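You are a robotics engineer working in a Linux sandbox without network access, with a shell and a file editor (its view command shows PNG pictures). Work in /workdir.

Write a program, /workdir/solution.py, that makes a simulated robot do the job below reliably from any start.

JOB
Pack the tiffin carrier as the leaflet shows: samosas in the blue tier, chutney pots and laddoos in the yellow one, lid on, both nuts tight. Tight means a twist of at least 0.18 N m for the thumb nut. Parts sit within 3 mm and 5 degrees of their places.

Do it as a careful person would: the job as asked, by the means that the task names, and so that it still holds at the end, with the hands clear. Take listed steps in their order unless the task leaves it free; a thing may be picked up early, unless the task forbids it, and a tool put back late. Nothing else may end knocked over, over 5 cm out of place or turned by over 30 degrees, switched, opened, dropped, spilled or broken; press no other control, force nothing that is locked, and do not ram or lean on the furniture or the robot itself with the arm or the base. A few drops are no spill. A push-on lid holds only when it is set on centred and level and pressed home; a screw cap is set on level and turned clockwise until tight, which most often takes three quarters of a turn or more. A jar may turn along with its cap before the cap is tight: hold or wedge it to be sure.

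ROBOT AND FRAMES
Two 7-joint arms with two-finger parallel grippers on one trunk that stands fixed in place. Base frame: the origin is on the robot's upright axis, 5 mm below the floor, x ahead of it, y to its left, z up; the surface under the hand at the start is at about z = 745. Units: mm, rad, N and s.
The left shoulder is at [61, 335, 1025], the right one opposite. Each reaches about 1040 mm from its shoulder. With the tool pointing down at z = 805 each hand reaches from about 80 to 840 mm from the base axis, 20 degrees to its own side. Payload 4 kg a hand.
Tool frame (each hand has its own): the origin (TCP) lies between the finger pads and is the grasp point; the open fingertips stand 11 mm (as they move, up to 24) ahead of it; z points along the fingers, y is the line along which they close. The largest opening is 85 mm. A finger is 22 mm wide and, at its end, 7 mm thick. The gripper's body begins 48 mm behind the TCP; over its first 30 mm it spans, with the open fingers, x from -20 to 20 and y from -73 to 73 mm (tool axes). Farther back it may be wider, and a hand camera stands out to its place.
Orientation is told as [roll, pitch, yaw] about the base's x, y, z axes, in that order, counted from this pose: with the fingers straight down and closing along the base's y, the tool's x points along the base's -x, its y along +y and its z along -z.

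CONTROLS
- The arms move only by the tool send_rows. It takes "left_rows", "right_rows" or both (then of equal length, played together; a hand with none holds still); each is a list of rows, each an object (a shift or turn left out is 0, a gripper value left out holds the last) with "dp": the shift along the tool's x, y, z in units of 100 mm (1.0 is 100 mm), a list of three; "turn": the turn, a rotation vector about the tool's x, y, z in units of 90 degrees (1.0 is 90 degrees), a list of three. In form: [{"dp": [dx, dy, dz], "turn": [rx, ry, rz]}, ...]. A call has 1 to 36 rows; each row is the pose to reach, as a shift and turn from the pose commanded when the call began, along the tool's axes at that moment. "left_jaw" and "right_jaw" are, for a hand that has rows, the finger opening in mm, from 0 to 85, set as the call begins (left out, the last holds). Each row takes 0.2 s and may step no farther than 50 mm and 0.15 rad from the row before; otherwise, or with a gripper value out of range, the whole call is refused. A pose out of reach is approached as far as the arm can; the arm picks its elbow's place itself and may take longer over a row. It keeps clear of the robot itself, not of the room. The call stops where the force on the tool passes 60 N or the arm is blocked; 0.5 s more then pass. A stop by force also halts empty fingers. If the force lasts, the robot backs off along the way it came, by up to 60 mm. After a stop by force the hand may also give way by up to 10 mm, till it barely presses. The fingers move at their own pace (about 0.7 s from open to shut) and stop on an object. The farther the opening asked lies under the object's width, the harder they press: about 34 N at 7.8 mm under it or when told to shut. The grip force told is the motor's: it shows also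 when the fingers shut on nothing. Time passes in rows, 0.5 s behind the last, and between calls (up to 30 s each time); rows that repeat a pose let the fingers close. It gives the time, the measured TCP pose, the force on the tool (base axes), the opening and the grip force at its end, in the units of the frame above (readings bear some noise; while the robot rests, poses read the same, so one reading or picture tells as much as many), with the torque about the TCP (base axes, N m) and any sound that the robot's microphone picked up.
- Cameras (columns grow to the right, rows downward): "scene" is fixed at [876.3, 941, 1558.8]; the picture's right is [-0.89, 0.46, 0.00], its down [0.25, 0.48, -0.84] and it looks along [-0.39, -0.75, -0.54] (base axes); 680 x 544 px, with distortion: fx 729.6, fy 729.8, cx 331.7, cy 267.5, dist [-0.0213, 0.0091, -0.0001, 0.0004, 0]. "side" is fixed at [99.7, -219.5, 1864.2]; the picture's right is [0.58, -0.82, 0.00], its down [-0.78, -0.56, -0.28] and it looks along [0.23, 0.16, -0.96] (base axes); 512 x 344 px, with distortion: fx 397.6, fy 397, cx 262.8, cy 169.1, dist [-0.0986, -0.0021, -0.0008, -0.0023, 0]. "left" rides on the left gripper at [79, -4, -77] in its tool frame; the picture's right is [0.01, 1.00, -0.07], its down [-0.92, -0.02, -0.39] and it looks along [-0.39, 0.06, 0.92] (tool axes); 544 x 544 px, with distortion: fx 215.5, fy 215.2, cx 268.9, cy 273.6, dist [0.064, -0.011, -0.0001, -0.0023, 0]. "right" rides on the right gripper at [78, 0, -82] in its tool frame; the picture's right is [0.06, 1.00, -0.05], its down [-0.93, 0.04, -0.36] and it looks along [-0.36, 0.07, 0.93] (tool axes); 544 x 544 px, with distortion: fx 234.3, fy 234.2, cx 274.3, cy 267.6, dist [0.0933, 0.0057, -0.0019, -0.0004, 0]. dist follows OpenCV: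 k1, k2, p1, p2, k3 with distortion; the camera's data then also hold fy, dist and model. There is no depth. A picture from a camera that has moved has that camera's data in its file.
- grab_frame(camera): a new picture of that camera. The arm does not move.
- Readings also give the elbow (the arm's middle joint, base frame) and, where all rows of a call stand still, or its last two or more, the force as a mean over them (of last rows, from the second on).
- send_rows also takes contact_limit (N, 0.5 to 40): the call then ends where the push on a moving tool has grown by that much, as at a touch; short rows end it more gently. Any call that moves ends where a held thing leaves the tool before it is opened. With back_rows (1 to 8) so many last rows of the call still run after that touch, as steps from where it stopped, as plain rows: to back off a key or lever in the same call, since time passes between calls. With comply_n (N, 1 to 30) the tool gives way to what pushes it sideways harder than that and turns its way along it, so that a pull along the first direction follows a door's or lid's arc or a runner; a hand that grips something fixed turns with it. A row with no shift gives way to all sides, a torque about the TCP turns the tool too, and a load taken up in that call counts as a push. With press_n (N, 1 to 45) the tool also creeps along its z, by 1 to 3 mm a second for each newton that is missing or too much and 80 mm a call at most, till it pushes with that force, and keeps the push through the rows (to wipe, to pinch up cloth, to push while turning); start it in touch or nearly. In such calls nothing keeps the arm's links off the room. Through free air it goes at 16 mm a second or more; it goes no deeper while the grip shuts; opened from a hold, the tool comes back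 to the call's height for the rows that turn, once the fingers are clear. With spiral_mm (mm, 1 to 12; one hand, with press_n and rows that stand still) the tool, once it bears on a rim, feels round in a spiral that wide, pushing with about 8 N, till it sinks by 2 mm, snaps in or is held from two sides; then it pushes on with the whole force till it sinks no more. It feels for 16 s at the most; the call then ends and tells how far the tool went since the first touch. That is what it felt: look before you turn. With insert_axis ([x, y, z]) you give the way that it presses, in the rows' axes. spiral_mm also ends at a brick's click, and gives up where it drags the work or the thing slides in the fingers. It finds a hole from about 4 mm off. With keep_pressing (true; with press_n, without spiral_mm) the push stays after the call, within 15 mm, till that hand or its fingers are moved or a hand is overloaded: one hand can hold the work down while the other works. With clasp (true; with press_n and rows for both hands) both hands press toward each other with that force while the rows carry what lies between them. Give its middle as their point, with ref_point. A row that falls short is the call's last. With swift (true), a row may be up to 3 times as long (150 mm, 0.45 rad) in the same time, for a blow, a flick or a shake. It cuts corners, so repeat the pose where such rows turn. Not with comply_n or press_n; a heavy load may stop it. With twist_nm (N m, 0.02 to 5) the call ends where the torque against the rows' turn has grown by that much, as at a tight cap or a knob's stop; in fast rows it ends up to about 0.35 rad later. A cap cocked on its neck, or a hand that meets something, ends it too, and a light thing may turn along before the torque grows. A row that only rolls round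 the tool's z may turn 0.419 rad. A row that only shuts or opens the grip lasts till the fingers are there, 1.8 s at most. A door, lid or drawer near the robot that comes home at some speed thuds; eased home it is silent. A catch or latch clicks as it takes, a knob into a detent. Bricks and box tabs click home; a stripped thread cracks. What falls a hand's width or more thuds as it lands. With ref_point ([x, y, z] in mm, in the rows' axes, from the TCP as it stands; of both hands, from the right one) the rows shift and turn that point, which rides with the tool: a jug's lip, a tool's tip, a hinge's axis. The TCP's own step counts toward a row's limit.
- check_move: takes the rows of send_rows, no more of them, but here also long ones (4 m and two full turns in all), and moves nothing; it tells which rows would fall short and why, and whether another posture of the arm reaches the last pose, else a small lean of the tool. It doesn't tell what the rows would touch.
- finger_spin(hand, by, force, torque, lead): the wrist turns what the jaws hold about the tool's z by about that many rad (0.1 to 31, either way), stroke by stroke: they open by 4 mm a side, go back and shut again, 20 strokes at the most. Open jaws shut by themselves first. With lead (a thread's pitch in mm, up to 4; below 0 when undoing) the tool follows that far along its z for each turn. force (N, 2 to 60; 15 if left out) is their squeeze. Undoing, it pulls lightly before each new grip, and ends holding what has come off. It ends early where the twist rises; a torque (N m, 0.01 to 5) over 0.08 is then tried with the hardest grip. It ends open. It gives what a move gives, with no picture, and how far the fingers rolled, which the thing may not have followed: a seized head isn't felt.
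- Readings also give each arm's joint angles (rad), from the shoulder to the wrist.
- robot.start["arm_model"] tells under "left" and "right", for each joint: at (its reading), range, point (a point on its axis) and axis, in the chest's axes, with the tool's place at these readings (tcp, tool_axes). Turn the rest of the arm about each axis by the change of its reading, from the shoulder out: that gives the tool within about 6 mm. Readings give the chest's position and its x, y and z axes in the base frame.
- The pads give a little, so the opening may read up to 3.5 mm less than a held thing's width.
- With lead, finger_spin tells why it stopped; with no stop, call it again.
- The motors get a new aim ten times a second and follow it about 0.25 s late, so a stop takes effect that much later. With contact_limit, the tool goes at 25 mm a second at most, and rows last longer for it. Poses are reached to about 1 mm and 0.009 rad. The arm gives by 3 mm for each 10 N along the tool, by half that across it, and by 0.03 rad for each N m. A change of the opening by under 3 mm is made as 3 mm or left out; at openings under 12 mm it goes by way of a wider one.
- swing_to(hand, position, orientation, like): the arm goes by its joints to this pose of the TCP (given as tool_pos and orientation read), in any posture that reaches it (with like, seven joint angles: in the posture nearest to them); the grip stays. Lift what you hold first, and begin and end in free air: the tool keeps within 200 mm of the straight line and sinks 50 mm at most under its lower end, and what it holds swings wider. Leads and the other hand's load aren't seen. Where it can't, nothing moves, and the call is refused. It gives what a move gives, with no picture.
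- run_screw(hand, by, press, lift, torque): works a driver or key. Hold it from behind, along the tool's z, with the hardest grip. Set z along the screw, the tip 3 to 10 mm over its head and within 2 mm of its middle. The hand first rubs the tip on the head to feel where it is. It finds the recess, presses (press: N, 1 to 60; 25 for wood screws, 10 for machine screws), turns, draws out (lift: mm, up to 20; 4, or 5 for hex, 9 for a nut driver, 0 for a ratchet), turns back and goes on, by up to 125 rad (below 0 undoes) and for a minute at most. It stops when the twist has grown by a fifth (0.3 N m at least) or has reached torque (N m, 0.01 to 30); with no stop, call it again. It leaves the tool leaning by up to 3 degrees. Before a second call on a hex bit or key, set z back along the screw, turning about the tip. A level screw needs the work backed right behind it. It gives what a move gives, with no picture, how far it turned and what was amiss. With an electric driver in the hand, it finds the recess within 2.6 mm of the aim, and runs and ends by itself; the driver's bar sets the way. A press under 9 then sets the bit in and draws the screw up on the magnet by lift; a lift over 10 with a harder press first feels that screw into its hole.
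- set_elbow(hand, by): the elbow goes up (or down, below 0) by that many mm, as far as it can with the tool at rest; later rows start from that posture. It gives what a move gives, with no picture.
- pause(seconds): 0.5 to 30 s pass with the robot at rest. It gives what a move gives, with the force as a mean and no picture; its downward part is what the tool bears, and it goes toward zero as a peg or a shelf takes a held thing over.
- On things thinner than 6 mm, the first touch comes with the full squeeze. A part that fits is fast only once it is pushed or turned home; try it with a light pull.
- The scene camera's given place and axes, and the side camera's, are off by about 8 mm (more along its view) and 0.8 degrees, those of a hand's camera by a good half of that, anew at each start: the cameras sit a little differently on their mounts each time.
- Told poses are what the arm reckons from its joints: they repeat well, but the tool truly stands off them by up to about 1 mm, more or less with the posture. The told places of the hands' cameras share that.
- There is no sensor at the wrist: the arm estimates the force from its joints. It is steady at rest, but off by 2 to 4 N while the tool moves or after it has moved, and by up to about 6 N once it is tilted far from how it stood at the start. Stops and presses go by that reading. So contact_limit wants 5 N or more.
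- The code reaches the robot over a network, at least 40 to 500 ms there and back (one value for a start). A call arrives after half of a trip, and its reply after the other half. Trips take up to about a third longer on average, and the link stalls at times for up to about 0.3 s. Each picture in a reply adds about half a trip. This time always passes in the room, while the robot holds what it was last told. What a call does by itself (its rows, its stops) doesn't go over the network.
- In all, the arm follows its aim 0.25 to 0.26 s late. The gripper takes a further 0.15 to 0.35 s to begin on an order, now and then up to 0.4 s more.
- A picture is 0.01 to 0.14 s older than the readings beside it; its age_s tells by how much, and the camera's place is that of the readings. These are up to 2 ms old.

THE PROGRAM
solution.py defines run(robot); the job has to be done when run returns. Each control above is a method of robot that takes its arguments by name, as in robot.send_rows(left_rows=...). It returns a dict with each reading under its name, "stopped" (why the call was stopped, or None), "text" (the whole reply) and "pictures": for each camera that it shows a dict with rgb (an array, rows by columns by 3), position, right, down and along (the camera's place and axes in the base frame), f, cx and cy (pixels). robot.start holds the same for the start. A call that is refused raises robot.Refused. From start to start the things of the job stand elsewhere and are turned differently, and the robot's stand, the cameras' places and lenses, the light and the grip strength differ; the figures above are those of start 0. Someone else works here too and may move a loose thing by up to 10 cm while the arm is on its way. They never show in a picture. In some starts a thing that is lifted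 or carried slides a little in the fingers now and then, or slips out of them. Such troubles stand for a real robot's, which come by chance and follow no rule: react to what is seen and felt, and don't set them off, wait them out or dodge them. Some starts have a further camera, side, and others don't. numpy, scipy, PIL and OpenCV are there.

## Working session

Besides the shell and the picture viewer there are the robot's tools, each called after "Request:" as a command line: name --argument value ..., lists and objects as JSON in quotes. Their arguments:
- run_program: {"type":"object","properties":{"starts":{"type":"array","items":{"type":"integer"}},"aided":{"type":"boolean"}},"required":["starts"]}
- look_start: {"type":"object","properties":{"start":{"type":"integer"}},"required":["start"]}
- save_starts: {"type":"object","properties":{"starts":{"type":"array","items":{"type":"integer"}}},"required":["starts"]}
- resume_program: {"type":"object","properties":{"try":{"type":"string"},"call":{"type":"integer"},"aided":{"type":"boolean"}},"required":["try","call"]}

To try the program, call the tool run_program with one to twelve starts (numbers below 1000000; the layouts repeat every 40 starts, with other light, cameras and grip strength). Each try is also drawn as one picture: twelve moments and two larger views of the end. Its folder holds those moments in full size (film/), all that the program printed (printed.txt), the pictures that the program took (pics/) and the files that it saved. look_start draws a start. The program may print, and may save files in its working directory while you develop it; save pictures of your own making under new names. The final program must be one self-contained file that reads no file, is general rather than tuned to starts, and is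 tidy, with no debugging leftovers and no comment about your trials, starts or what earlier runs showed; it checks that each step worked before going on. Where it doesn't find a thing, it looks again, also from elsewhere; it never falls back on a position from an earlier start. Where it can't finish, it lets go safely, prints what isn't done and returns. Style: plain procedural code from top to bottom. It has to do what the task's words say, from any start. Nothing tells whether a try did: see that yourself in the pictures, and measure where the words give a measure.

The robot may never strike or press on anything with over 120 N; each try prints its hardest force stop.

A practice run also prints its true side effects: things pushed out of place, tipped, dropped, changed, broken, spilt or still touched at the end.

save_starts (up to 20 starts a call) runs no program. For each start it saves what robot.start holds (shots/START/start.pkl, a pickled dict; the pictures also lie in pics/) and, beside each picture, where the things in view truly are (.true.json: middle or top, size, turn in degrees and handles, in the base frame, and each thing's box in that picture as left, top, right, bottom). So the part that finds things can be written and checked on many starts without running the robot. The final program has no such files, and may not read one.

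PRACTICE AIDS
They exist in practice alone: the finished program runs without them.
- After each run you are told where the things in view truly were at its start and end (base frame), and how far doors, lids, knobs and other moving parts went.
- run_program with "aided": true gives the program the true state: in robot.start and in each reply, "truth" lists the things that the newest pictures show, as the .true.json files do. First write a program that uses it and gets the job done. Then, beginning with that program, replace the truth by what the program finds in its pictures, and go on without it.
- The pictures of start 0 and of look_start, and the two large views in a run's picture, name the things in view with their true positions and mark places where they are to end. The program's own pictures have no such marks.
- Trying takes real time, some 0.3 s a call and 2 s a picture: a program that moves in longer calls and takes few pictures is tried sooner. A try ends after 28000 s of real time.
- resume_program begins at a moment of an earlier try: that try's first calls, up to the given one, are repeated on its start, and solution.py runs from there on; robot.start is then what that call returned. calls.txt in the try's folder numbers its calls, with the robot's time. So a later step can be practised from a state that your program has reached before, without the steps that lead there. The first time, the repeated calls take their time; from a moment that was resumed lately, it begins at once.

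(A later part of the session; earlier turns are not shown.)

```bash
cd /workdir && cat src/e_plan.py && cat src/z_debug.py
```

```text
# ---------------------------------------------------------------- choosing grips and places

# For each grip: the width between the fingers, the play added to take hold and the play added to let go.
GRIP = {"samosa": (44.2, 13, 3), "laddoo": (35.1, 14, 4), "pot": (40.9, 13, 4), "nut": (24.7, 13, 10),
        "cross": (25.5, 10, 9), "wall": (3.8, 16, 12), "lid": (12.8, 22, 14), "frame": (5.8, 26, 18)}


def in_carrier(thing):
    return thing.kind in DELICATE and bool(state.stack) and apart(thing.p, state.stack[0].p) < TIER_INSIDE


def grips(thing):
    """The ways to take a thing: the tool's pose, the jaw's openings and how much each way is disliked."""
    kind, axes = thing.kind, thing.R
    pitches = [(0, a, 0) for a in (0, -0.2, 0.2, -0.4, 0.4) + (-0.55, 0.55, -0.7, 0.7) * (kind in SMALL)]
    if kind in TIERS:
        diagonals = np.radians([135, 45] if kind == "blue" else [135])
        spots = [("cross", (0, 0, TIER_FLOOR), a, -2.4, pitches[:1], 0) for a in diagonals]
        spots += [("wall", 73.5 * heading(a) + 31 * UP, a, 9, pitches, 60)
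                  for a in np.radians([50, 90, 130, -50, -90, -130])]
    elif kind == "lid":
        leans = [(a, b, 0) for a in (0, -0.15, 0.15, -0.3, 0.3) for _, b, _ in pitches]
        spots = [(kind, (0, 0, 32.3), 0, 12, leans, 0)]
    elif kind == "frame":
        spots = [(kind, (side * ROD_SPAN, 0, 68), 0, 17, pitches, 0) for side in (-1, 1)]
    elif kind == "samosa":
        spots = [(kind, 5.6 * heading(a) + 10.4 * UP, a, 3.9, pitches, 0) for a in np.radians([0, 120, 240])]
    else:
        height, depth = {"pot": (28, 10), "laddoo": (13.6, 5), "nut": (7, 3.8)}[kind]
        lean = lean_of(thing.R[:, 2])
        axes = rotation(lean)
        steps = range(12) if np.sin(norm(lean)) <= 0.6 else (0, -0.8, 0.8) if kind == "nut" else (0,)
        ways = bearing(lean) + np.array(steps) * np.pi / 12
        if norm(lean) > 0.1:
            pitches = [(0, side * norm(lean) + a, 0) for side in (-1, 1) for a in np.linspace(-0.9, 0.9, 13)]
        if norm(lean) > 0.7:
            height, depth = SHAPES[kind].height / 2, 5
        spots = [(kind, height * UP, a, depth, pitches, 0) for a in ways]
    options = []
    for name, point, closing, depth, leans, dislike in spots:
        width, to_take, to_release = GRIP[name]
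        to_take = 7 if in_carrier(thing) else to_take
        width *= 1 if name == "cross" else state.scale
        for flip in (-1, 1):
            for lean in leans:
                R = axes @ tool_axes(closing + flip * np.pi / 2, lean)
                slant = norm(lean_of(-R[:, 2]))
                if slant < 1.0:
                    p = at(thing, point) + R[:, 2] * (depth - (kind == "nut") * 8 * slant - fingertip(width))
                    options.append(SimpleNamespace(name=name, p=p, R=R, width=width, take=width + to_take,
                                                   release=width + to_release, cost=dislike + 60 * slant))
    return options


def clearance(p, R, shut, jaw, points):
    """How near the gripper and its camera get to any of these points, coming along the tool's axis and closing."""
    x, y, z = ((points - p) @ R).T
    y, tip, inner, half = np.abs(y), fingertip(shut), shut / 2, jaw / 2
    pieces = [(-11, 11, inner, half + 7, tip), (-11, 11, inner, half + 10, tip - 19),
              (-14, 14, inner, half + 16, tip - 32), (-20, 20, inner, half + 32, tip - 42),
              (-20, 20, 0, 74, -48), (-46, 46, 0, 50, -76), (20, 108, 0, 30, -62)]
    gaps = [np.max([x0 - x, x - x1, y0 - y, y - y1, z - end], 0) for x0, x1, y0, y1, end in pieces]
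    return np.min(gaps, initial=50)


def drop_height(p, R, grip, points):
    """From how high food has to be let go for the fingers to stay clear of the dividers and the other food."""
    heights = np.arange(0.5, 14, 0.5)
    return next((h for h in heights if clearance(p + h * UP, R, grip.width, grip.release, points) > 1.2), np.inf)


def height_of_hand(p, R, jaw):
    """The height of the lowest corner of the fingers, or of the gripper and its camera less a margin."""
    corners = [box((-11, 11), (-jaw / 2 - 7, jaw / 2 + 7), (fingertip(jaw),)), box((-60, 120), (-45, 45), (-55,))]
    return (p + np.vstack(corners) @ R.T)[:, 2].min()


def obstacles(thing, centre):
    """Points on the other things round a place."""
    near = [t for t in state.things if t is not thing and apart(t.p, centre) < 240]
    return np.vstack([np.zeros((0, 3))] + [at(t, SHAPES[t.kind].surface) for t in near])


def crowding(p, R, grip, points, floor):
    """A cost for a tight spot, and for the camera's standing towards the leaflet; infinite where the hand touches."""
    gap = clearance(p, R, grip.width, grip.take, points)
    if gap < 0.5 or height_of_hand(p, R, grip.width) < floor + 0.5:
        return np.inf
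    rear = max(q[0] - 0.55 * (q[2] - state.board) for q in (p + R @ [108, 0, -62], p - 150 * R[:, 2] + [50, 0, 0]))
    return 200 / gap * (gap < 20) + 2 * max(0, rear - state.back)


def make_place(anchor, local, yaw=None, closing=None):
    """A place for a thing, in an anchor's axes: its turn there, or for round things the way the jaws should close."""
    return SimpleNamespace(anchor=anchor, local=np.array(local, float), yaw=yaw, closing=closing)


def spot_on_board(p, yaw=None):
    return make_place(make_thing("board", (p[0], p[1], state.board), np.eye(3)), (0, 0, 0), yaw)


def turns_into(thing, grip, place):
    """The rotations that take a gripped thing into a place. One on its side is tipped till it falls upright."""
    lean = lean_of(thing.R[:, 2] if tilt(thing) < 2.5 else -grip.R[:, 2])
    enough = 1.0 if thing.kind == "nut" and tilt(thing) < 2.5 else 1.25
    upright = rotation(-heading(bearing(lean)) * min(tilt(thing), enough))
    base = bearing(place.anchor.R[:, 0])
    if place.yaw is not None:
        angles = base + place.yaw - bearing(upright @ thing.R[:, 0]) + np.arange(0, 6.2, SHAPES[thing.kind].period)
    elif place.closing is not None:
        angles = base + place.closing - bearing(upright @ grip.R[:, 1]) + np.array([0, np.pi])
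    else:
        angles = np.arange(8) * np.pi / 4
    return [spin(a) @ upright for a in angles]


def within_reach(hand, p, R):
    return reachable(hand, p, R) and reachable(hand, np.r_[(p - 50 * R[:, 2])[:2], cruise_height()], R)


def variety(amount):
    """A random cost that grows with each setback, so that other ways get their turn."""
    return state.random.uniform(0, 1 + amount * state.setbacks)


def plan(thing, places):
    """The best hand, grip and turn for taking a thing to one of these places, or None."""
    points, floor = obstacles(thing, thing.p), lowest(thing)
    picks = []
    for grip in grips(thing):
        hands = [hand for hand in HANDS if within_reach(hand, grip.p, grip.R)]
        cost = grip.cost + crowding(grip.p, grip.R, grip, points, floor) if hands else np.inf
        picks += [(cost + apart(grip.p, SHOULDER[hand]) / 40 + 6 * (hand in state.resting) + variety(25), hand, grip)
                  for hand in hands]
    surroundings = [obstacles(thing, at(place.anchor, place.local)) for place in places]
    best = SimpleNamespace(cost=np.inf, pick_cost=np.inf)
    for pick_cost, hand, grip in sorted(picks, key=lambda pick: pick[0]):
        if pick_cost >= best.cost - 2 or pick_cost > best.pick_cost + 15:
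            break
        for number, (place, points) in enumerate(zip(places, surroundings)):
            packing = place.anchor.kind != "board"
            for turn in turns_into(thing, grip, place):
                R = turn @ grip.R
                p = at(place.anchor, place.local + SHAPES[thing.kind].waist * UP) + turn @ (grip.p - middle(thing))
                if (packing and thing.kind in SMALL and R[2, 2] > -0.999) or not within_reach(hand, p, R):
                    continue
                if packing:
                    cost = 4 * (R[:, 0] @ (p - place.anchor.p) > 10) + 4 * drop_height(p, R, grip, points)
                    cost += 5 * (apart(p, SHOULDER[OTHER[hand]]) < 670)
                else:
                    cost = number + crowding(p, R, grip, points, state.board - 1)
                cost += pick_cost + 0.5 * abs(winding(hand, p, R) - winding(hand, grip.p, grip.R))
                if cost < best.cost:
                    best = SimpleNamespace(cost=cost, pick_cost=pick_cost, hand=hand, grip=grip, place=place, R=R)
    return best if best.cost < np.inf else None


def plan_nudge(thing, place):
    """The best hand and high, light grip for sliding food that lies a little off into its place, or None."""
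    goal = at(place.anchor, place.local)
    if thing.kind == "samosa":
        turn = spin(wrap(bearing(place.anchor.R[:, 0]) + place.yaw - bearing(thing.R[:, 0]), SHAPES["samosa"].period))
        width, offset, ways = 38.6, 5.1, bearing(thing.R[:, 0]) + np.radians([0, 120, 240])
    else:
        turn = np.eye(3)
        width, offset, ways = 35.0, 0.0, bearing(goal - place.anchor.p) + np.radians([90, 80, 100])
    points = obstacles(thing, goal)
    width *= state.scale
    options = []
    for way in ways:
        reach = state.scale * (offset * heading(way) + 15 * UP) + fingertip(width) * UP
        p = np.r_[thing.p[:2], goal[2]] + reach
        for hand, R in ((hand, tool_axes(way + flip * np.pi / 2)) for hand in HANDS for flip in (-1, 1)):
            ends = [(p, R), (goal + turn @ reach, turn @ R)]
            gap = min(clearance(*end, width, width + 6, points) for end in ends)
            if gap > -1.5 and all(within_reach(hand, *end) for end in ends):
                cost = -10 * min(gap, 1.5) + 6 * (hand in state.resting) + variety(5)
                options.append(SimpleNamespace(cost=cost, hand=hand, width=width, p=p, R=R, goal=ends[1]))
    return min(options, key=lambda option: option.cost, default=None)


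def plan_push(thing, place):
    """The best hand and line for the shut fingers to push fallen food in its tier towards its place, or None."""
    points, own = obstacles(thing, thing.p), at(thing, SHAPES[thing.kind].surface)
    shift = (at(place.anchor, place.local) - middle(thing)) * [1, 1, 0]
    centre = np.r_[middle(thing)[:2], at(place.anchor, DIVIDER_TOP * UP)[2] + fingertip(0)]
    options = []
    for swerve, lift, quarter in product((0, -0.4, 0.4, -0.8, 0.8, -1.1, 1.1), (3, 7, 11), range(4)):
        way = heading(bearing(shift) + swerve)
        R = tool_axes(bearing(way) + quarter * np.pi / 2)
        starts = [centre + lift * UP - back * way for back in range(50, 10, -1)]
        p = next((p - 3 * way for p in starts if clearance(p, R, 0, 0, own) < 0), None)
        stroke = (3 + max(norm(shift) * np.cos(swerve), 3)) * way
        if p is not None and clearance(p, R, 0, 0, points) > 1 and clearance(p + stroke, R, 0, 0, points) > 0:
            cost = 20 * abs(swerve) + lift + 8 * (quarter % 2 == 0) + variety(5)
            options += [SimpleNamespace(cost=cost + 6 * (hand in state.resting), hand=hand, p=p, R=R, shift=stroke)
                        for hand in HANDS if within_reach(hand, p, R)]
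    return min(options, key=lambda option: option.cost, default=None)


def board_grid(margin):
    """Points that lie this far inside the area spanned by the things that stood level on the board."""
    hull = cv2.convexHull(np.array(state.footings, np.float32))
    x, y, width, depth = cv2.boundingRect(hull)
    return np.array([(a, b, state.board) for a in range(x, x + width, 8) for b in range(y, y + depth, 8)
                     if cv2.pointPolygonTest(hull, (float(a), float(b)), True) > margin]).reshape(-1, 3)


def distance_to(thing, points):
    """How far points are from a thing's footprint, ears included."""
    distance = apart(points, thing.p) - state.scale * (28 if thing.kind == "samosa" else SHAPES[thing.kind].radius)
    if thing.kind in LARGE:
        for side in (-1, 1):
            distance = np.minimum(distance, apart(points, at(thing, (side * ROD_SPAN, 0, 0))) - 12)
    return distance


def stretch(points):
    """The distance from the farther shoulder."""
    return np.maximum(*(apart(points, SHOULDER[hand]) for hand in HANDS))


def at_hand(hand, p):
    """Whether a hand works at this point with ease, fingers down, while the other one is parked."""
    return 270 < apart(p, SHOULDER[hand]) < 675 and apart(p, PARK[OTHER[hand]]) > 215


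def free_spots(thing, reserved=(), avoid=(), hands=HANDS):
    """The best free spots on the board where one of these hands reaches a thing, and both hands if that can be."""
    grid = board_grid(14)
    radius = state.scale * (98 if thing.kind in LARGE else 28)
    others = [t for t in state.things if t is not thing] + list(reserved)
    room = np.min([distance_to(t, grid) - 12 * (t.kind == "frame") for t in others], 0) - radius
    cost = -np.minimum(room, 30) + 0.3 * np.maximum(stretch(grid) - 660, 0) + apart(grid, thing.p) / 50
    spots = []
    for p in grid[[i for i in np.argsort(cost) if room[i] > 3]]:
        if len(spots) < 8 and all(apart(p, q) > 35 for q in [*spots, *avoid]) and any(at_hand(h, p) for h in hands):
            spots.append(p)
    return [spot_on_board(p) for p in spots]


import pickle, time, traceback
_LOG=[]; _PICS=[]; _T={'truth':[]}; _N={}
np.set_printoptions(precision=1,suppress=True,linewidth=200)
_NAMES={'tiffin frame':'frame','blue tier':'blue','yellow tier':'yellow','samosa':'samosa','chutney pot':'pot','laddoo':'laddoo','tiffin lid':'lid','thumb nut':'nut'}
def _log(*a): _LOG.append('%d %.0f p%d %s'%(_N.get('calls',0),state.reading['clock'],len(_PICS),'  '*_N.get('depth',0))+' '.join(str(x) for x in a))
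def _err(t):
    H={'frame':105.6,'lid':39}.get(t.kind,SHAPES[t.kind].height); best=None
    for q in _T['truth']:
        if _NAMES.get(q['name'])!=t.kind: continue
        cc=np.array(q['centre'],float); y=np.radians(q['yaw']); c=at(t,[0,0,H/2])
        if t.kind=='samosa': y+=np.pi/2; cc-=5.65*state.scale*heading(y)
        per=SHAPES[t.kind].period
        e=np.r_[c-cc,np.degrees(wrap(bearing(t.R[:,0])-y,per)) if per else 0,q['tilt']]
        if best is None or norm(e[:3])<norm(best[:3]): best=e
    return '' if best is None else ' E%s'%best
def _d(t):
    if isinstance(t,SimpleNamespace):
        if hasattr(t,'kind'): return '%s%s y%.1f t%.1f s%.2f%s'%(t.kind,t.p,np.degrees(bearing(t.R[:,0])),np.degrees(tilt(t)),t.score,'P' if t.packed else '')+_err(t)
        if hasattr(t,'grip'): return 'way(%s c%.0f %s lean%.2f to %s%s)'%(t.hand,t.cost,t.grip.name,norm(lean_of(-t.grip.R[:,2])),t.place.anchor.kind,at(t.place.anchor,t.place.local))
        return ''
    if isinstance(t,(list,tuple)): return '[%d]'%len(t)
    if isinstance(t,np.ndarray): return str(t) if t.shape==(3,) else ''
    return str(t)[:70]
def _wrap(name,enter=False,extra=None):
    if name not in globals(): return
    f=globals()[name]
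    def g(*a,**k):
        if enter: _log('>'+name,*map(_d,a))
        if name in ('pack','tighten_nuts'):
            pickle.dump({k:v for k,v in vars(state).items() if k!='robot'},open('state_%d.pkl'%_N.get('calls',0),'wb'))
        _N['depth']=_N.get('depth',0)+1
        try: r=f(*a,**k)
        finally: _N['depth']-=1
        key=name+('' if r is None or (len(r) if isinstance(r,list) else r) else '!'); _N[key]=_N.get(key,0)+1
        _log(name,*([] if enter else map(_d,a)),'=',_d(r),extra(*a,**k) if extra else ''); return r
    globals()[name]=g
_wrap('nudge',True,lambda t,w:' '.join(_T.pop('sq',[])))
for _n in ('pack','push','pick_up','set_down','put_into_carrier','feel_in','search','tighten','tighten_nuts'): _wrap(_n,True)
for _n in ('locate','plan','plan_push','plan_nudge','inspect_part','forget','unwind','look_round','find_lie','find_pot_lid'): _wrap(_n)
_wrap('detect_leaning',extra=lambda k,p:_d(state.things[-1]))
_wrap('locate_carrier',extra=lambda p:_d(state.stack[0]))
_wrap('inspect',extra=lambda h,R=None:' '.join('%s%s'%(min(((t.p-at(q.anchor,q.local))@spin(bearing(q.anchor.R@q.local)) for q in places_for(t.kind)),key=norm),'P' if t.packed else '-') for t in state.things if t.kind in CONTENTS[state.stack[-1].kind] and apart(t.p,the('frame').p)<100)+_rel())
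_wrap('fit_in_hand',extra=lambda h,p:'%s in%s'%(_d(state.held),state.in_hand[0]))
_ms=mean_squeeze
def mean_squeeze(h,n):
    f=_ms(h,n); _T.setdefault('sq',[]).append(('L%.2f' if n>4 else '%.1f')%f); return f
_wrap('lift_gently',extra=lambda h,w:'D%.2f %s'%(w-_T['jaw'],' '.join(_T.pop('sq',[]))))
_wrap('settle',extra=lambda h,p,R,l=0:'e%s %s'%(measured(h)[0]-p,rotation_vector(measured(h)[1]@R.T)*1e3))
_wrap('first_look',extra=lambda:'scale %.3f board %.1f\n'%(state.scale,state.board)+'\n'.join(map(_d,state.things)))
def _tr(*a):
    tr=_T['truth']; f=[q for q in tr if 'frame' in q['name']]
    if not f: return ''
    f=f[0]; Rf=spin(np.radians(f['yaw']))
    return 'TRUE %s y%s nuts%s %s'%(f['centre'][:2],f['yaw'],[(q['centre'][2],(q['yaw']-f['yaw'])%360) for q in sorted(tr,key=lambda q:-q['centre'][1]) if 'nut' in q['name'] and 'thumb' in q['name']],[q['foot_top_z'] for q in tr if q['name'] in ('yellow tier','tiffin lid')])
def _probe(ts,an,step,jaw,**k):
    o=' '.join('%s a%.2f T%.2f F%.0f w%.0f'%(t.hand[0],t.angle,state.reading[t.hand+'_torque'][2],norm(state.reading[t.hand+'_wrist_force']),opening(t.hand)) for t in ts)
    return o+' '+str(k.get('twist_nm',''))
_wrap('roll',extra=_probe); _wrap('reach_for_nut'); _wrap('run_down'); _wrap('pull_tight')
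_wrap('look_at_nuts',extra=lambda n:'gaps%s '%(np.array([nut_gap(t) for t in n]))+_tr())
_let_go=let_go
def let_go(hand,grip):
    t=state.held; p,R=measured(hand); _T['rel']=(t,p+R@state.in_hand[0],R*[1,-np.sign(state.in_hand[0][1]),1]); _let_go(hand,grip)
def _rel():
    if 'rel' not in _T: return ''
    if _T['rel'][0].kind=='frame': return ''
    t,p,R=_T.pop('rel'); g=min((at(q.anchor,q.local) for q in places_for(t.kind)),key=lambda g:norm(g-p))
    return ' REL aim%s fall%s'%((p-g)@R,(t.p-p)@R)
_cross=cross
def cross(hand,p,R,jaw=None):
    global _goal
    _goal=(p,R); return _cross(hand,p,R,jaw)
_arrived=arrived
def arrived(hand,p,R):
    r=_arrived(hand,p,R)
    if not r: _log('SHORT',hand,p,measured(hand)[0],rotation_vector(measured(hand)[1]@R.T)*1e3,state.reading[hand+'_joint angles'],reachable(hand,p,R),'%.2f'%winding(hand,p,R))
    return r
class _Robot:
    def __init__(s,r): s.r=r; s.start=r.start; s.Refused=r.Refused
    def __getattr__(s,n):
        def f(**k):
            if _N.get('calls',0)>_T.get('limit',2200) or state.__dict__.get('reading',s.start)['clock']-s.start['clock']>_T.get('tlimit',4200): raise RuntimeError('LIMIT')
            r=getattr(s.r,n)(**k); _N['calls']=_N.get('calls',0)+1
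            _T['ey']=min(_T.get('ey',(0,)),(r['right_elbow'][1],_N['calls'])) if 'right_elbow' in r else _T.get('ey',(0,)); _T['el']=max(_T.get('el',(0,)),(r['left_elbow'][1],_N['calls'])) if 'left_elbow' in r else _T.get('el',(0,))
            if n=='set_elbow': _N['elbow!']=_N.get('elbow!',0)+1; _log('ELBOW',k['hand'],state.reading[k['hand']+'_elbow'],r[k['hand']+'_elbow'],r[k['hand']+'_joint angles'][:3],np.array(r[k['hand']+'_tool_pos'])-state.aim[k['hand']][0])
            if 'was blocked' in (r.get('stopped') or ''): _N['BLOCKED!']=_N.get('BLOCKED!',0)+1
            if n=='grab_frame':
                h=k['camera']; _T['truth']=r.get('truth',[]); c={a:b for a,b in r['pictures'][h].items() if a!='rgb'}
                c.update(tool=measured(h),jaw=opening(h),hand=h,truth=_T['truth'],call=_N['calls'],things=pickle.dumps((state.things,state.held,state.stack))); _PICS.append(c)
            elif n!='check_move':
                h=k.get('hand') or ('left' if 'left_rows' in k else 'right'); o={a:(round(b,1) if isinstance(b,float) and b>1 else b) for a,b in k.items() if not a.endswith('rows')}
                _T['jaw']=k.get(h+'_jaw',_T.get('jaw')); tail=r['text'].split(']]')[-1].strip()
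                if tail or r['stopped'] or (o and (len(k.get(h+'_rows',[]))<=4 or list(o)!=[h+'_jaw'])):
                    _log('.',h[0],o,r[h+'_tool_pos'],'F',r[h+'_wrist_force'],'T',r[h+'_torque'][2],'j%.2f'%r[h+'_joint angles'][6] if n=='finger_spin' else '','w',r[h+'_grip_width'],r[h+'_finger_force'],(tail or r['stopped'] or '')[:150].replace('\n',' '))
            return r
        return f
_do_job=do_job
def do_job():
    try: _do_job()
    except Exception: _LOG.append(traceback.format_exc()); print(traceback.format_exc()[-500:]); raise
_run=run
def run(robot):
    t0=time.process_time()
    try: _run(_Robot(robot))
    except Exception: _LOG.append(traceback.format_exc()); print(traceback.format_exc()[-500:])
    open('log.txt','w').write('\n'.join(_LOG)+'\n')
    pickle.dump((_PICS,{k:v for k,v in vars(state).items() if k!='robot'}),open('dbg.pkl','wb'))
    print('cpu %.0f'%(time.process_time()-t0),_T.get('ey'),_T.get('el'),{k:v for k,v in _N.items() if '!' in k or k in('settle','search','unwind','set_down','look_round')})
```

```bash
cd /workdir && cat lg.sh; grep -n "REL\|fit_in_hand\|drop\|carry_in\|pick_up" runs/067_start74/log.txt | cut -c1-220 | head -90
```

```text
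#!/bin/sh
# lg.sh run from to
awk -v a=${2:-0} -v b=${3:-99999} '$1+0>=a && $1+0<=b' $(ls -d runs/$1* | head -1)/log.txt | grep -vE 'locate_carrier.*= True|>put_into|>pick_up|(pick_up|put_into_carrier|feel_in|pack) = True|locate (blue|yellow|frame|lid).*P E.*True|locate (blue|yellow|frame|lid).*P \[.*True' | sed -e 's/\[ */[/g; s/  */ /g; s/stopped in row/STOP/; s/the force on the tool changed.*/contact/' | uniq | cut -c1-${4:-170}
23:41 62 p18 >pick_up samosa[579.7 -47.7 740.8] y78.5 t0.0 s0.94 E[-0.1 -0.1  0.3  0.5  0. ] way(right c28 samosa lean0.20 to board[ 555.  -218.   740.5])
27:71 116 p21   fit_in_hand right [1] = None samosa[579.8 -47.9 777.6] y78.1 t0.1 s0.91 E[-0.  -0.3  1.1  0.1  0. ] in[ 2.3 -5.7 28.1]
28:71 116 p21 pick_up = True 
30:73 120 p22   fit_in_hand right [1] = None samosa[ 554.6 -217.2  785.2] y33.3 t0.1 s0.92 E[-0.6 -0.   0.7 -0.7  0. ] in[ 3.1 -5.6 28. ]
31:74 120 p23   fit_in_hand right [1] = None samosa[ 554.8 -217.3  785.1] y33.3 t0.1 s0.93 E[-0.4 -0.1  0.6 -0.7  0. ] in[ 3.  -5.5 28. ]
36:81 128 p25 >pick_up pot[507.7 -33.1 740.5] y0.0 t0.0 s0.83 E[ 0.7 -0.1 -0.6  0.   0. ] way(left c21 pot lean0.00 to board[587.  142.  740.5])
40:146 198 p28   fit_in_hand left [1] = None pot[506.9 -33.2 776.3] y0.1 t0.0 s0.86 E[-0.1 -0.2  0.3  0.   0. ] in[-0.8  0.4 41.8]
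41:146 198 p28 pick_up = True 
43:148 202 p29   fit_in_hand left [1] = None pot[586.9 142.1 785.2] y45.0 t0.3 s0.84 E[-0.1  0.1 -0.9  0.   0. ] in[-1.4  0.3 41.7]
44:149 202 p30   fit_in_hand left [1] = None pot[586.7 142.1 785.2] y45.0 t0.3 s0.85 E[-0.3  0.2 -0.9  0.   0. ] in[-1.6  0.4 41.7]
50:157 213 p32 >pick_up frame[ 702.3 -118.   741. ] y150.2 t0.0 s0.75 E[ 0.3 -0.   0.6  0.2  0. ] way(right c23 frame lean0.00 to board[587.  -26.  740.5])
53:169 233 p35 pick_up = True 
55:171 237 p36   fit_in_hand right [1] = None frame[592.2 -26.6 784.3] y92.1 t0.6 s0.75 E[ 0.7 -0.   0.9  0.1  1. ] in[ 4.3 87.  77.9]
61:179 248 p38 >pick_up samosa[ 532.4 -131.6  741.1] y14.4 t0.0 s0.95 E[ 0.8 -0.1  0.6  0.4  0. ] way(right c61 samosa lean0.20 to board[ 643.  -178.   740.5])
65:232 306 p41   fit_in_hand right [1] = None samosa[ 532.5 -132.5  778.2] y14.6 t0.4 s0.83 E[-0.2  0.   1.7  0.6  0. ] in[ 3.   5.9 28. ]
66:232 306 p41 pick_up = True 
68:235 314 p42   fit_in_hand right [1] = None samosa[ 643.5 -180.3  786.2] y-165.7 t0.2 s0.84 E[ 1.1 -1.8  1.7  0.3  1. ] in[ 3.8  6.8 27.8]
69:236 314 p43   fit_in_hand right [1] = None samosa[ 643.6 -180.7  786.1] y-165.7 t0.2 s0.80 E[ 1.2 -2.2  1.7  0.3  1. ] in[ 4.   7.2 27.8]
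75:244 326 p45 >pick_up nut[684.9  -9.4 740.5] y-0.0 t0.0 s0.86 E[-0.1 -0.4 -0.4  0.   0. ] way(right c53 nut lean0.20 to board[ 699.  -114.   740.5])
78:252 338 p47 pick_up = True 
80:254 342 p48   fit_in_hand right [1] = None nut[ 699.6 -116.1  786.1] y-0.1 t0.4 s0.48 E[ 0.5 -0.1  0.2  0.   1. ] in[-1.6  0.3 29.1]
89:267 361 p52   inspect right  = True  REL aim[ 86.6 -20.  120.6] fall[-0.5  0.2  0.5]
90:267 361 p52   >pick_up blue[ 558.  -377.1  741.6] y60.6 t0.0 s0.69 E[ -8.  -86.1   0.8   0.6   0. ] way(right c20 cross lean0.00 to frame[588.4 -27.  749.2])
92:273 367 p55   pick_up = False 
97:277 373 p57   >pick_up blue[ 567.1 -291.2  741.5] y59.5 t0.0 s0.66 E[ 1.1 -0.2  0.7 -0.5  0. ] way(right c27 cross lean0.00 to frame[588.2 -27.  748.9])
100:287 387 p60   pick_up = True 
102:289 390 p61     fit_in_hand right [1] = None blue[ 679.5 -119.8  879.7] y89.9 t0.5 s0.84 E[ 0.4 -0.6  0.9 -0.1  0. ] in[-0.6  0.  31. ]
117:304 418 p63   >pick_up samosa[515.7  75.4 741. ] y89.7 t0.0 s0.95 E[-0.3  0.6  0.5 -0.3  0. ] way(right c69 samosa lean0.00 to blue[619.2 -56.4 753.3])
121:344 460 p66     fit_in_hand right [1] = None samosa[517.2  75.1 777.2] y89.9 t0.3 s0.96 E[ 0.1 -0.8  0.7 -0.1  0. ] in[ 0.4  6.  28.8]
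122:344 460 p66   pick_up = True 
124:349 464 p69     fit_in_hand right [1] = None samosa[551.7 -96.8 881.9] y75.5 t0.3 s0.98 E[0.7 0.1 0.4 0.5 0. ] in[ 1.1  6.5 28.8]
125:349 464 p69     fit_in_hand right [2] = None samosa[551.5 -97.  881.9] y75.5 t0.3 s0.86 E[ 0.5 -0.   0.4  0.5  0. ] in[ 1.   6.4 28.8]
128:351 467 p70     fit_in_hand right [1] = None samosa[619.6 -57.1 779. ] y75.4 t0.2 s0.96 E[ 0.7 -0.1  0.5  0.4  0. ] in[ 0.9  6.2 28.8]
135:361 481 p72   inspect right = True [-1.5 -0.3  0.1]P REL aim[ 0.1  0.  -7.8] fall[1.1 0.9 7.7]
137:361 481 p72   >pick_up samosa[ 642.9 -177.9  741. ] y-166.0 t0.0 s0.89 E[ 0.4 -0.4  0.5  0.   0. ] way(right c63 samosa lean0.00 to blue[558.2   3.7 753. ])
142:384 508 p75     fit_in_hand right [1] = None samosa[ 641.9 -178.   777. ] y-165.8 t0.3 s0.96 E[0.4 0.5 0.5 0.2 0. ] in[-1.1  5.5 28.5]
143:384 508 p75   pick_up = True 
145:389 513 p78     fit_in_hand right [1] = None samosa[619.   39.9 881.9] y135.5 t0.2 s0.96 E[0.5 0.4 0.4 0.5 0. ] in[-1.3  5.6 28.5]
146:389 513 p78     fit_in_hand right [2] = None samosa[619.1  39.9 881.9] y135.6 t0.2 s0.89 E[0.6 0.4 0.4 0.6 0. ] in[-1.3  5.4 28.5]
149:391 516 p79     fit_in_hand right [1] = None samosa[558.5   2.9 778.6] y135.0 t0.3 s0.90 E[-0.   0.3  0.1  0.   0. ] in[-0.8  5.4 28.5]
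166:408 543 p84   inspect right = True [-2.8  0.3 19.1]- [-1.1 -0.4 -0.7]P REL aim[  0.6   1.2 -10. ] fall[ 1.9  0.1 -9.2]
168:408 543 p84   >pick_up samosa[559.1   2.4 772.2] y133.1 t27.9 s0.90 E[ 0.1  0.  -0.5  0.1 27. ] way(right c99 samosa lean0.49 to board[ 547.  -186.   740.5])
172:473 616 p87     fit_in_hand right [1] = None samosa[559.7   2.8 807.2] y132.5 t26.9 s0.92 E[ 0.2  0.3 -0.4  0.5 26. ] in[ 1.5 -5.2 28.9]
173:473 616 p87   pick_up = True 
177:478 628 p88     fit_in_hand right [1] = None samosa[ 548.1 -187.   785.3] y-96.4 t0.3 s0.97 E[ 0.4  0.3  0.8 -1.4  2. ] in[ 1.4 -5.4 28.9]
178:479 628 p89     fit_in_hand right [1] = None samosa[ 548.  -187.2  785.3] y-96.6 t0.3 s0.97 E[ 0.3  0.1  0.8 -1.6  2. ] in[ 1.6 -5.5 28.9]
184:487 639 p91   >pick_up samosa[ 548.1 -187.1  740.8] y-95.1 t0.0 s0.95 E[ 0.4  0.2  0.3 -0.1  0. ] way(right c48 samosa lean0.00 to blue[617.8   4.8 753.1])
188:509 662 p94     fit_in_hand right [1] = None samosa[ 548.7 -188.2  777.4] y-95.2 t0.2 s0.97 E[-0.   0.1  0.9 -0.2  0. ] in[-0.  -5.7 28.6]
189:509 662 p94   pick_up = True 
191:514 667 p97     fit_in_hand right [1] = None samosa[651.2   3.8 882.5] y-75.3 t0.2 s0.96 E[ 0.7  0.3  1.  -0.3  0. ] in[ 0.1 -6.  28.6]
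192:514 667 p97     fit_in_hand right [2] = None samosa[651.4   4.  882.5] y-75.3 t0.2 s0.95 E[ 0.8  0.5  1.  -0.3  0. ] in[-0.2 -6.1 28.6]
195:516 670 p98     fit_in_hand right [1] = None samosa[618.2   4.6 778.1] y-75.3 t0.2 s0.89 E[ 0.7  0.1  0.6 -0.3  0. ] in[-0.2 -6.  28.6]
203:527 685 p100   inspect right = True [ 1.  -0.1 -0.2]P [-1.  -0.3 -0.6]P REL aim[-0.7 -0.7 -6.6] fall[-0.1  0.1  6.9]
205:527 685 p100   >pick_up samosa[ 749.  -252.9  740.3] y2.5 t0.0 s0.85 E[ 1.4  0.  -0.2 -0.5  0. ] way(right c60 samosa lean0.00 to blue[557.3   4.5 753.3])
209:550 712 p103     fit_in_hand right [1] = None samosa[ 748.7 -253.4  777.3] y3.0 t0.3 s0.98 E[ 0.1 -0.5  0.8 -0.   0. ] in[-0.1  6.4 29.2]
210:550 712 p103   pick_up = True 
212:556 718 p106     fit_in_hand right [1] = None samosa[618.8  39.1 881.2] y-104.6 t0.2 s0.97 E[ 0.7  0.2 -0.3  0.4  0. ] in[ 0.1  5.4 29.2]
213:556 718 p106     fit_in_hand right [2] = None samosa[618.8  38.6 881.2] y-104.5 t0.2 s0.91 E[ 0.8 -0.3 -0.3  0.5  0. ] in[ 0.6  5.4 29.2]
216:558 721 p107     fit_in_hand right [1] = None samosa[557.5   4.5 778.1] y-105.0 t0.2 s0.80 E[0.4 0.6 0.6 0.  1. ] in[-0.4  5.1 29.2]
233:577 750 p112   inspect right = True [ 1.1 -0.1 -0.9]P [-1.  -0.3 -0.1]P [-5.6 -0.8 15.2]- REL aim[ 0.   0.2 -8.2] fall[  0.2   0.  -74.1]
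235:577 750 p112   >pick_up samosa[561.6   1.3 768.3] y-6.8 t51.1 s0.79 E[ 2.7 -0.1 -2.1  6.2 46. ] way(right c111 samosa lean0.26 to board[ 547.  -186.   740.5])
239:641 821 p115     fit_in_hand right [1] = None samosa[563.2   1.3 802.3] y-11.0 t48.0 s0.83 E[ 2.2  1.6 -2.7  7.  48. ] in[-6.6  5.3 27.7]
240:641 821 p115   pick_up = True 
242:644 830 p116     fit_in_hand right [1] = None samosa[ 547.  -187.   785.1] y130.4 t0.5 s0.97 E[ 0.  -0.4 -0.4  0.4  1. ] in[-6.9  5.7 27.5]
243:645 830 p117     fit_in_hand right [1] = None samosa[ 547.  -187.   785.1] y130.3 t0.5 s0.97 E[-0.  -0.4 -0.4  0.3  1. ] in[-7.   5.7 27.5]
251:655 846 p119   >pick_up samosa[ 547.9 -186.3  740.7] y130.5 t0.0 s0.95 E[ 1.   0.3  0.2 -0.5  0. ] way(right c66 samosa lean0.00 to blue[557.    4.7 753.1])
255:678 872 p122     fit_in_hand right [1] = None samosa[ 549.  -185.4  776.6] y130.2 t0.1 s0.97 E[1.  1.3 0.1 0.2 0. ] in[-0.6  5.4 29. ]
256:678 872 p122   pick_up = True 
258:683 876 p125     fit_in_hand right [1] = None samosa[619.9  41.3 881.6] y134.9 t0.2 s0.97 E[ 0.4  0.8 -0.9 -0.1  0. ] in[-0.7  5.1 29. ]
259:683 876 p125     fit_in_hand right [2] = None samosa[619.9  41.  881.6] y134.8 t0.2 s0.90 E[ 0.4  0.5 -0.9 -0.2  0. ] in[-0.4  5.2 29. ]
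262:685 879 p126     fit_in_hand right [1] = None samosa[558.8   4.8 778.5] y134.8 t0.2 s0.81 E[ 0.3  1.3  0.  -0.2  0. ] in[-0.7  5.4 29. ]
279:702 905 p131   inspect right = True [ 0.9 -0.2 -0.5]P [-0.9 -0.4 -0. ]P REL aim[ 0.4  0.4 -7.1] fall[  0.1   0.1 -74.8]
304:764 1003 p155   >pick_up samosa[562.    1.6 767. ] y129.4 t47.1 s0.78 E[-0.1 -1.8  5.1  9.4 42. ] way(right c123 samosa lean0.22 to board[ 547.  -186.   740.5])
308:981 1255 p157   pick_up = False 
310:981 1255 p157   >pick_up samosa[561.9   2.2 766.7] y129.0 t45.3 s0.73 E[-0.1 -0.9  5.1  9.  42. ] way(right c115 samosa lean0.21 to board[ 547.  -186.   740.5])
313:985 1260 p159   pick_up = False 
```

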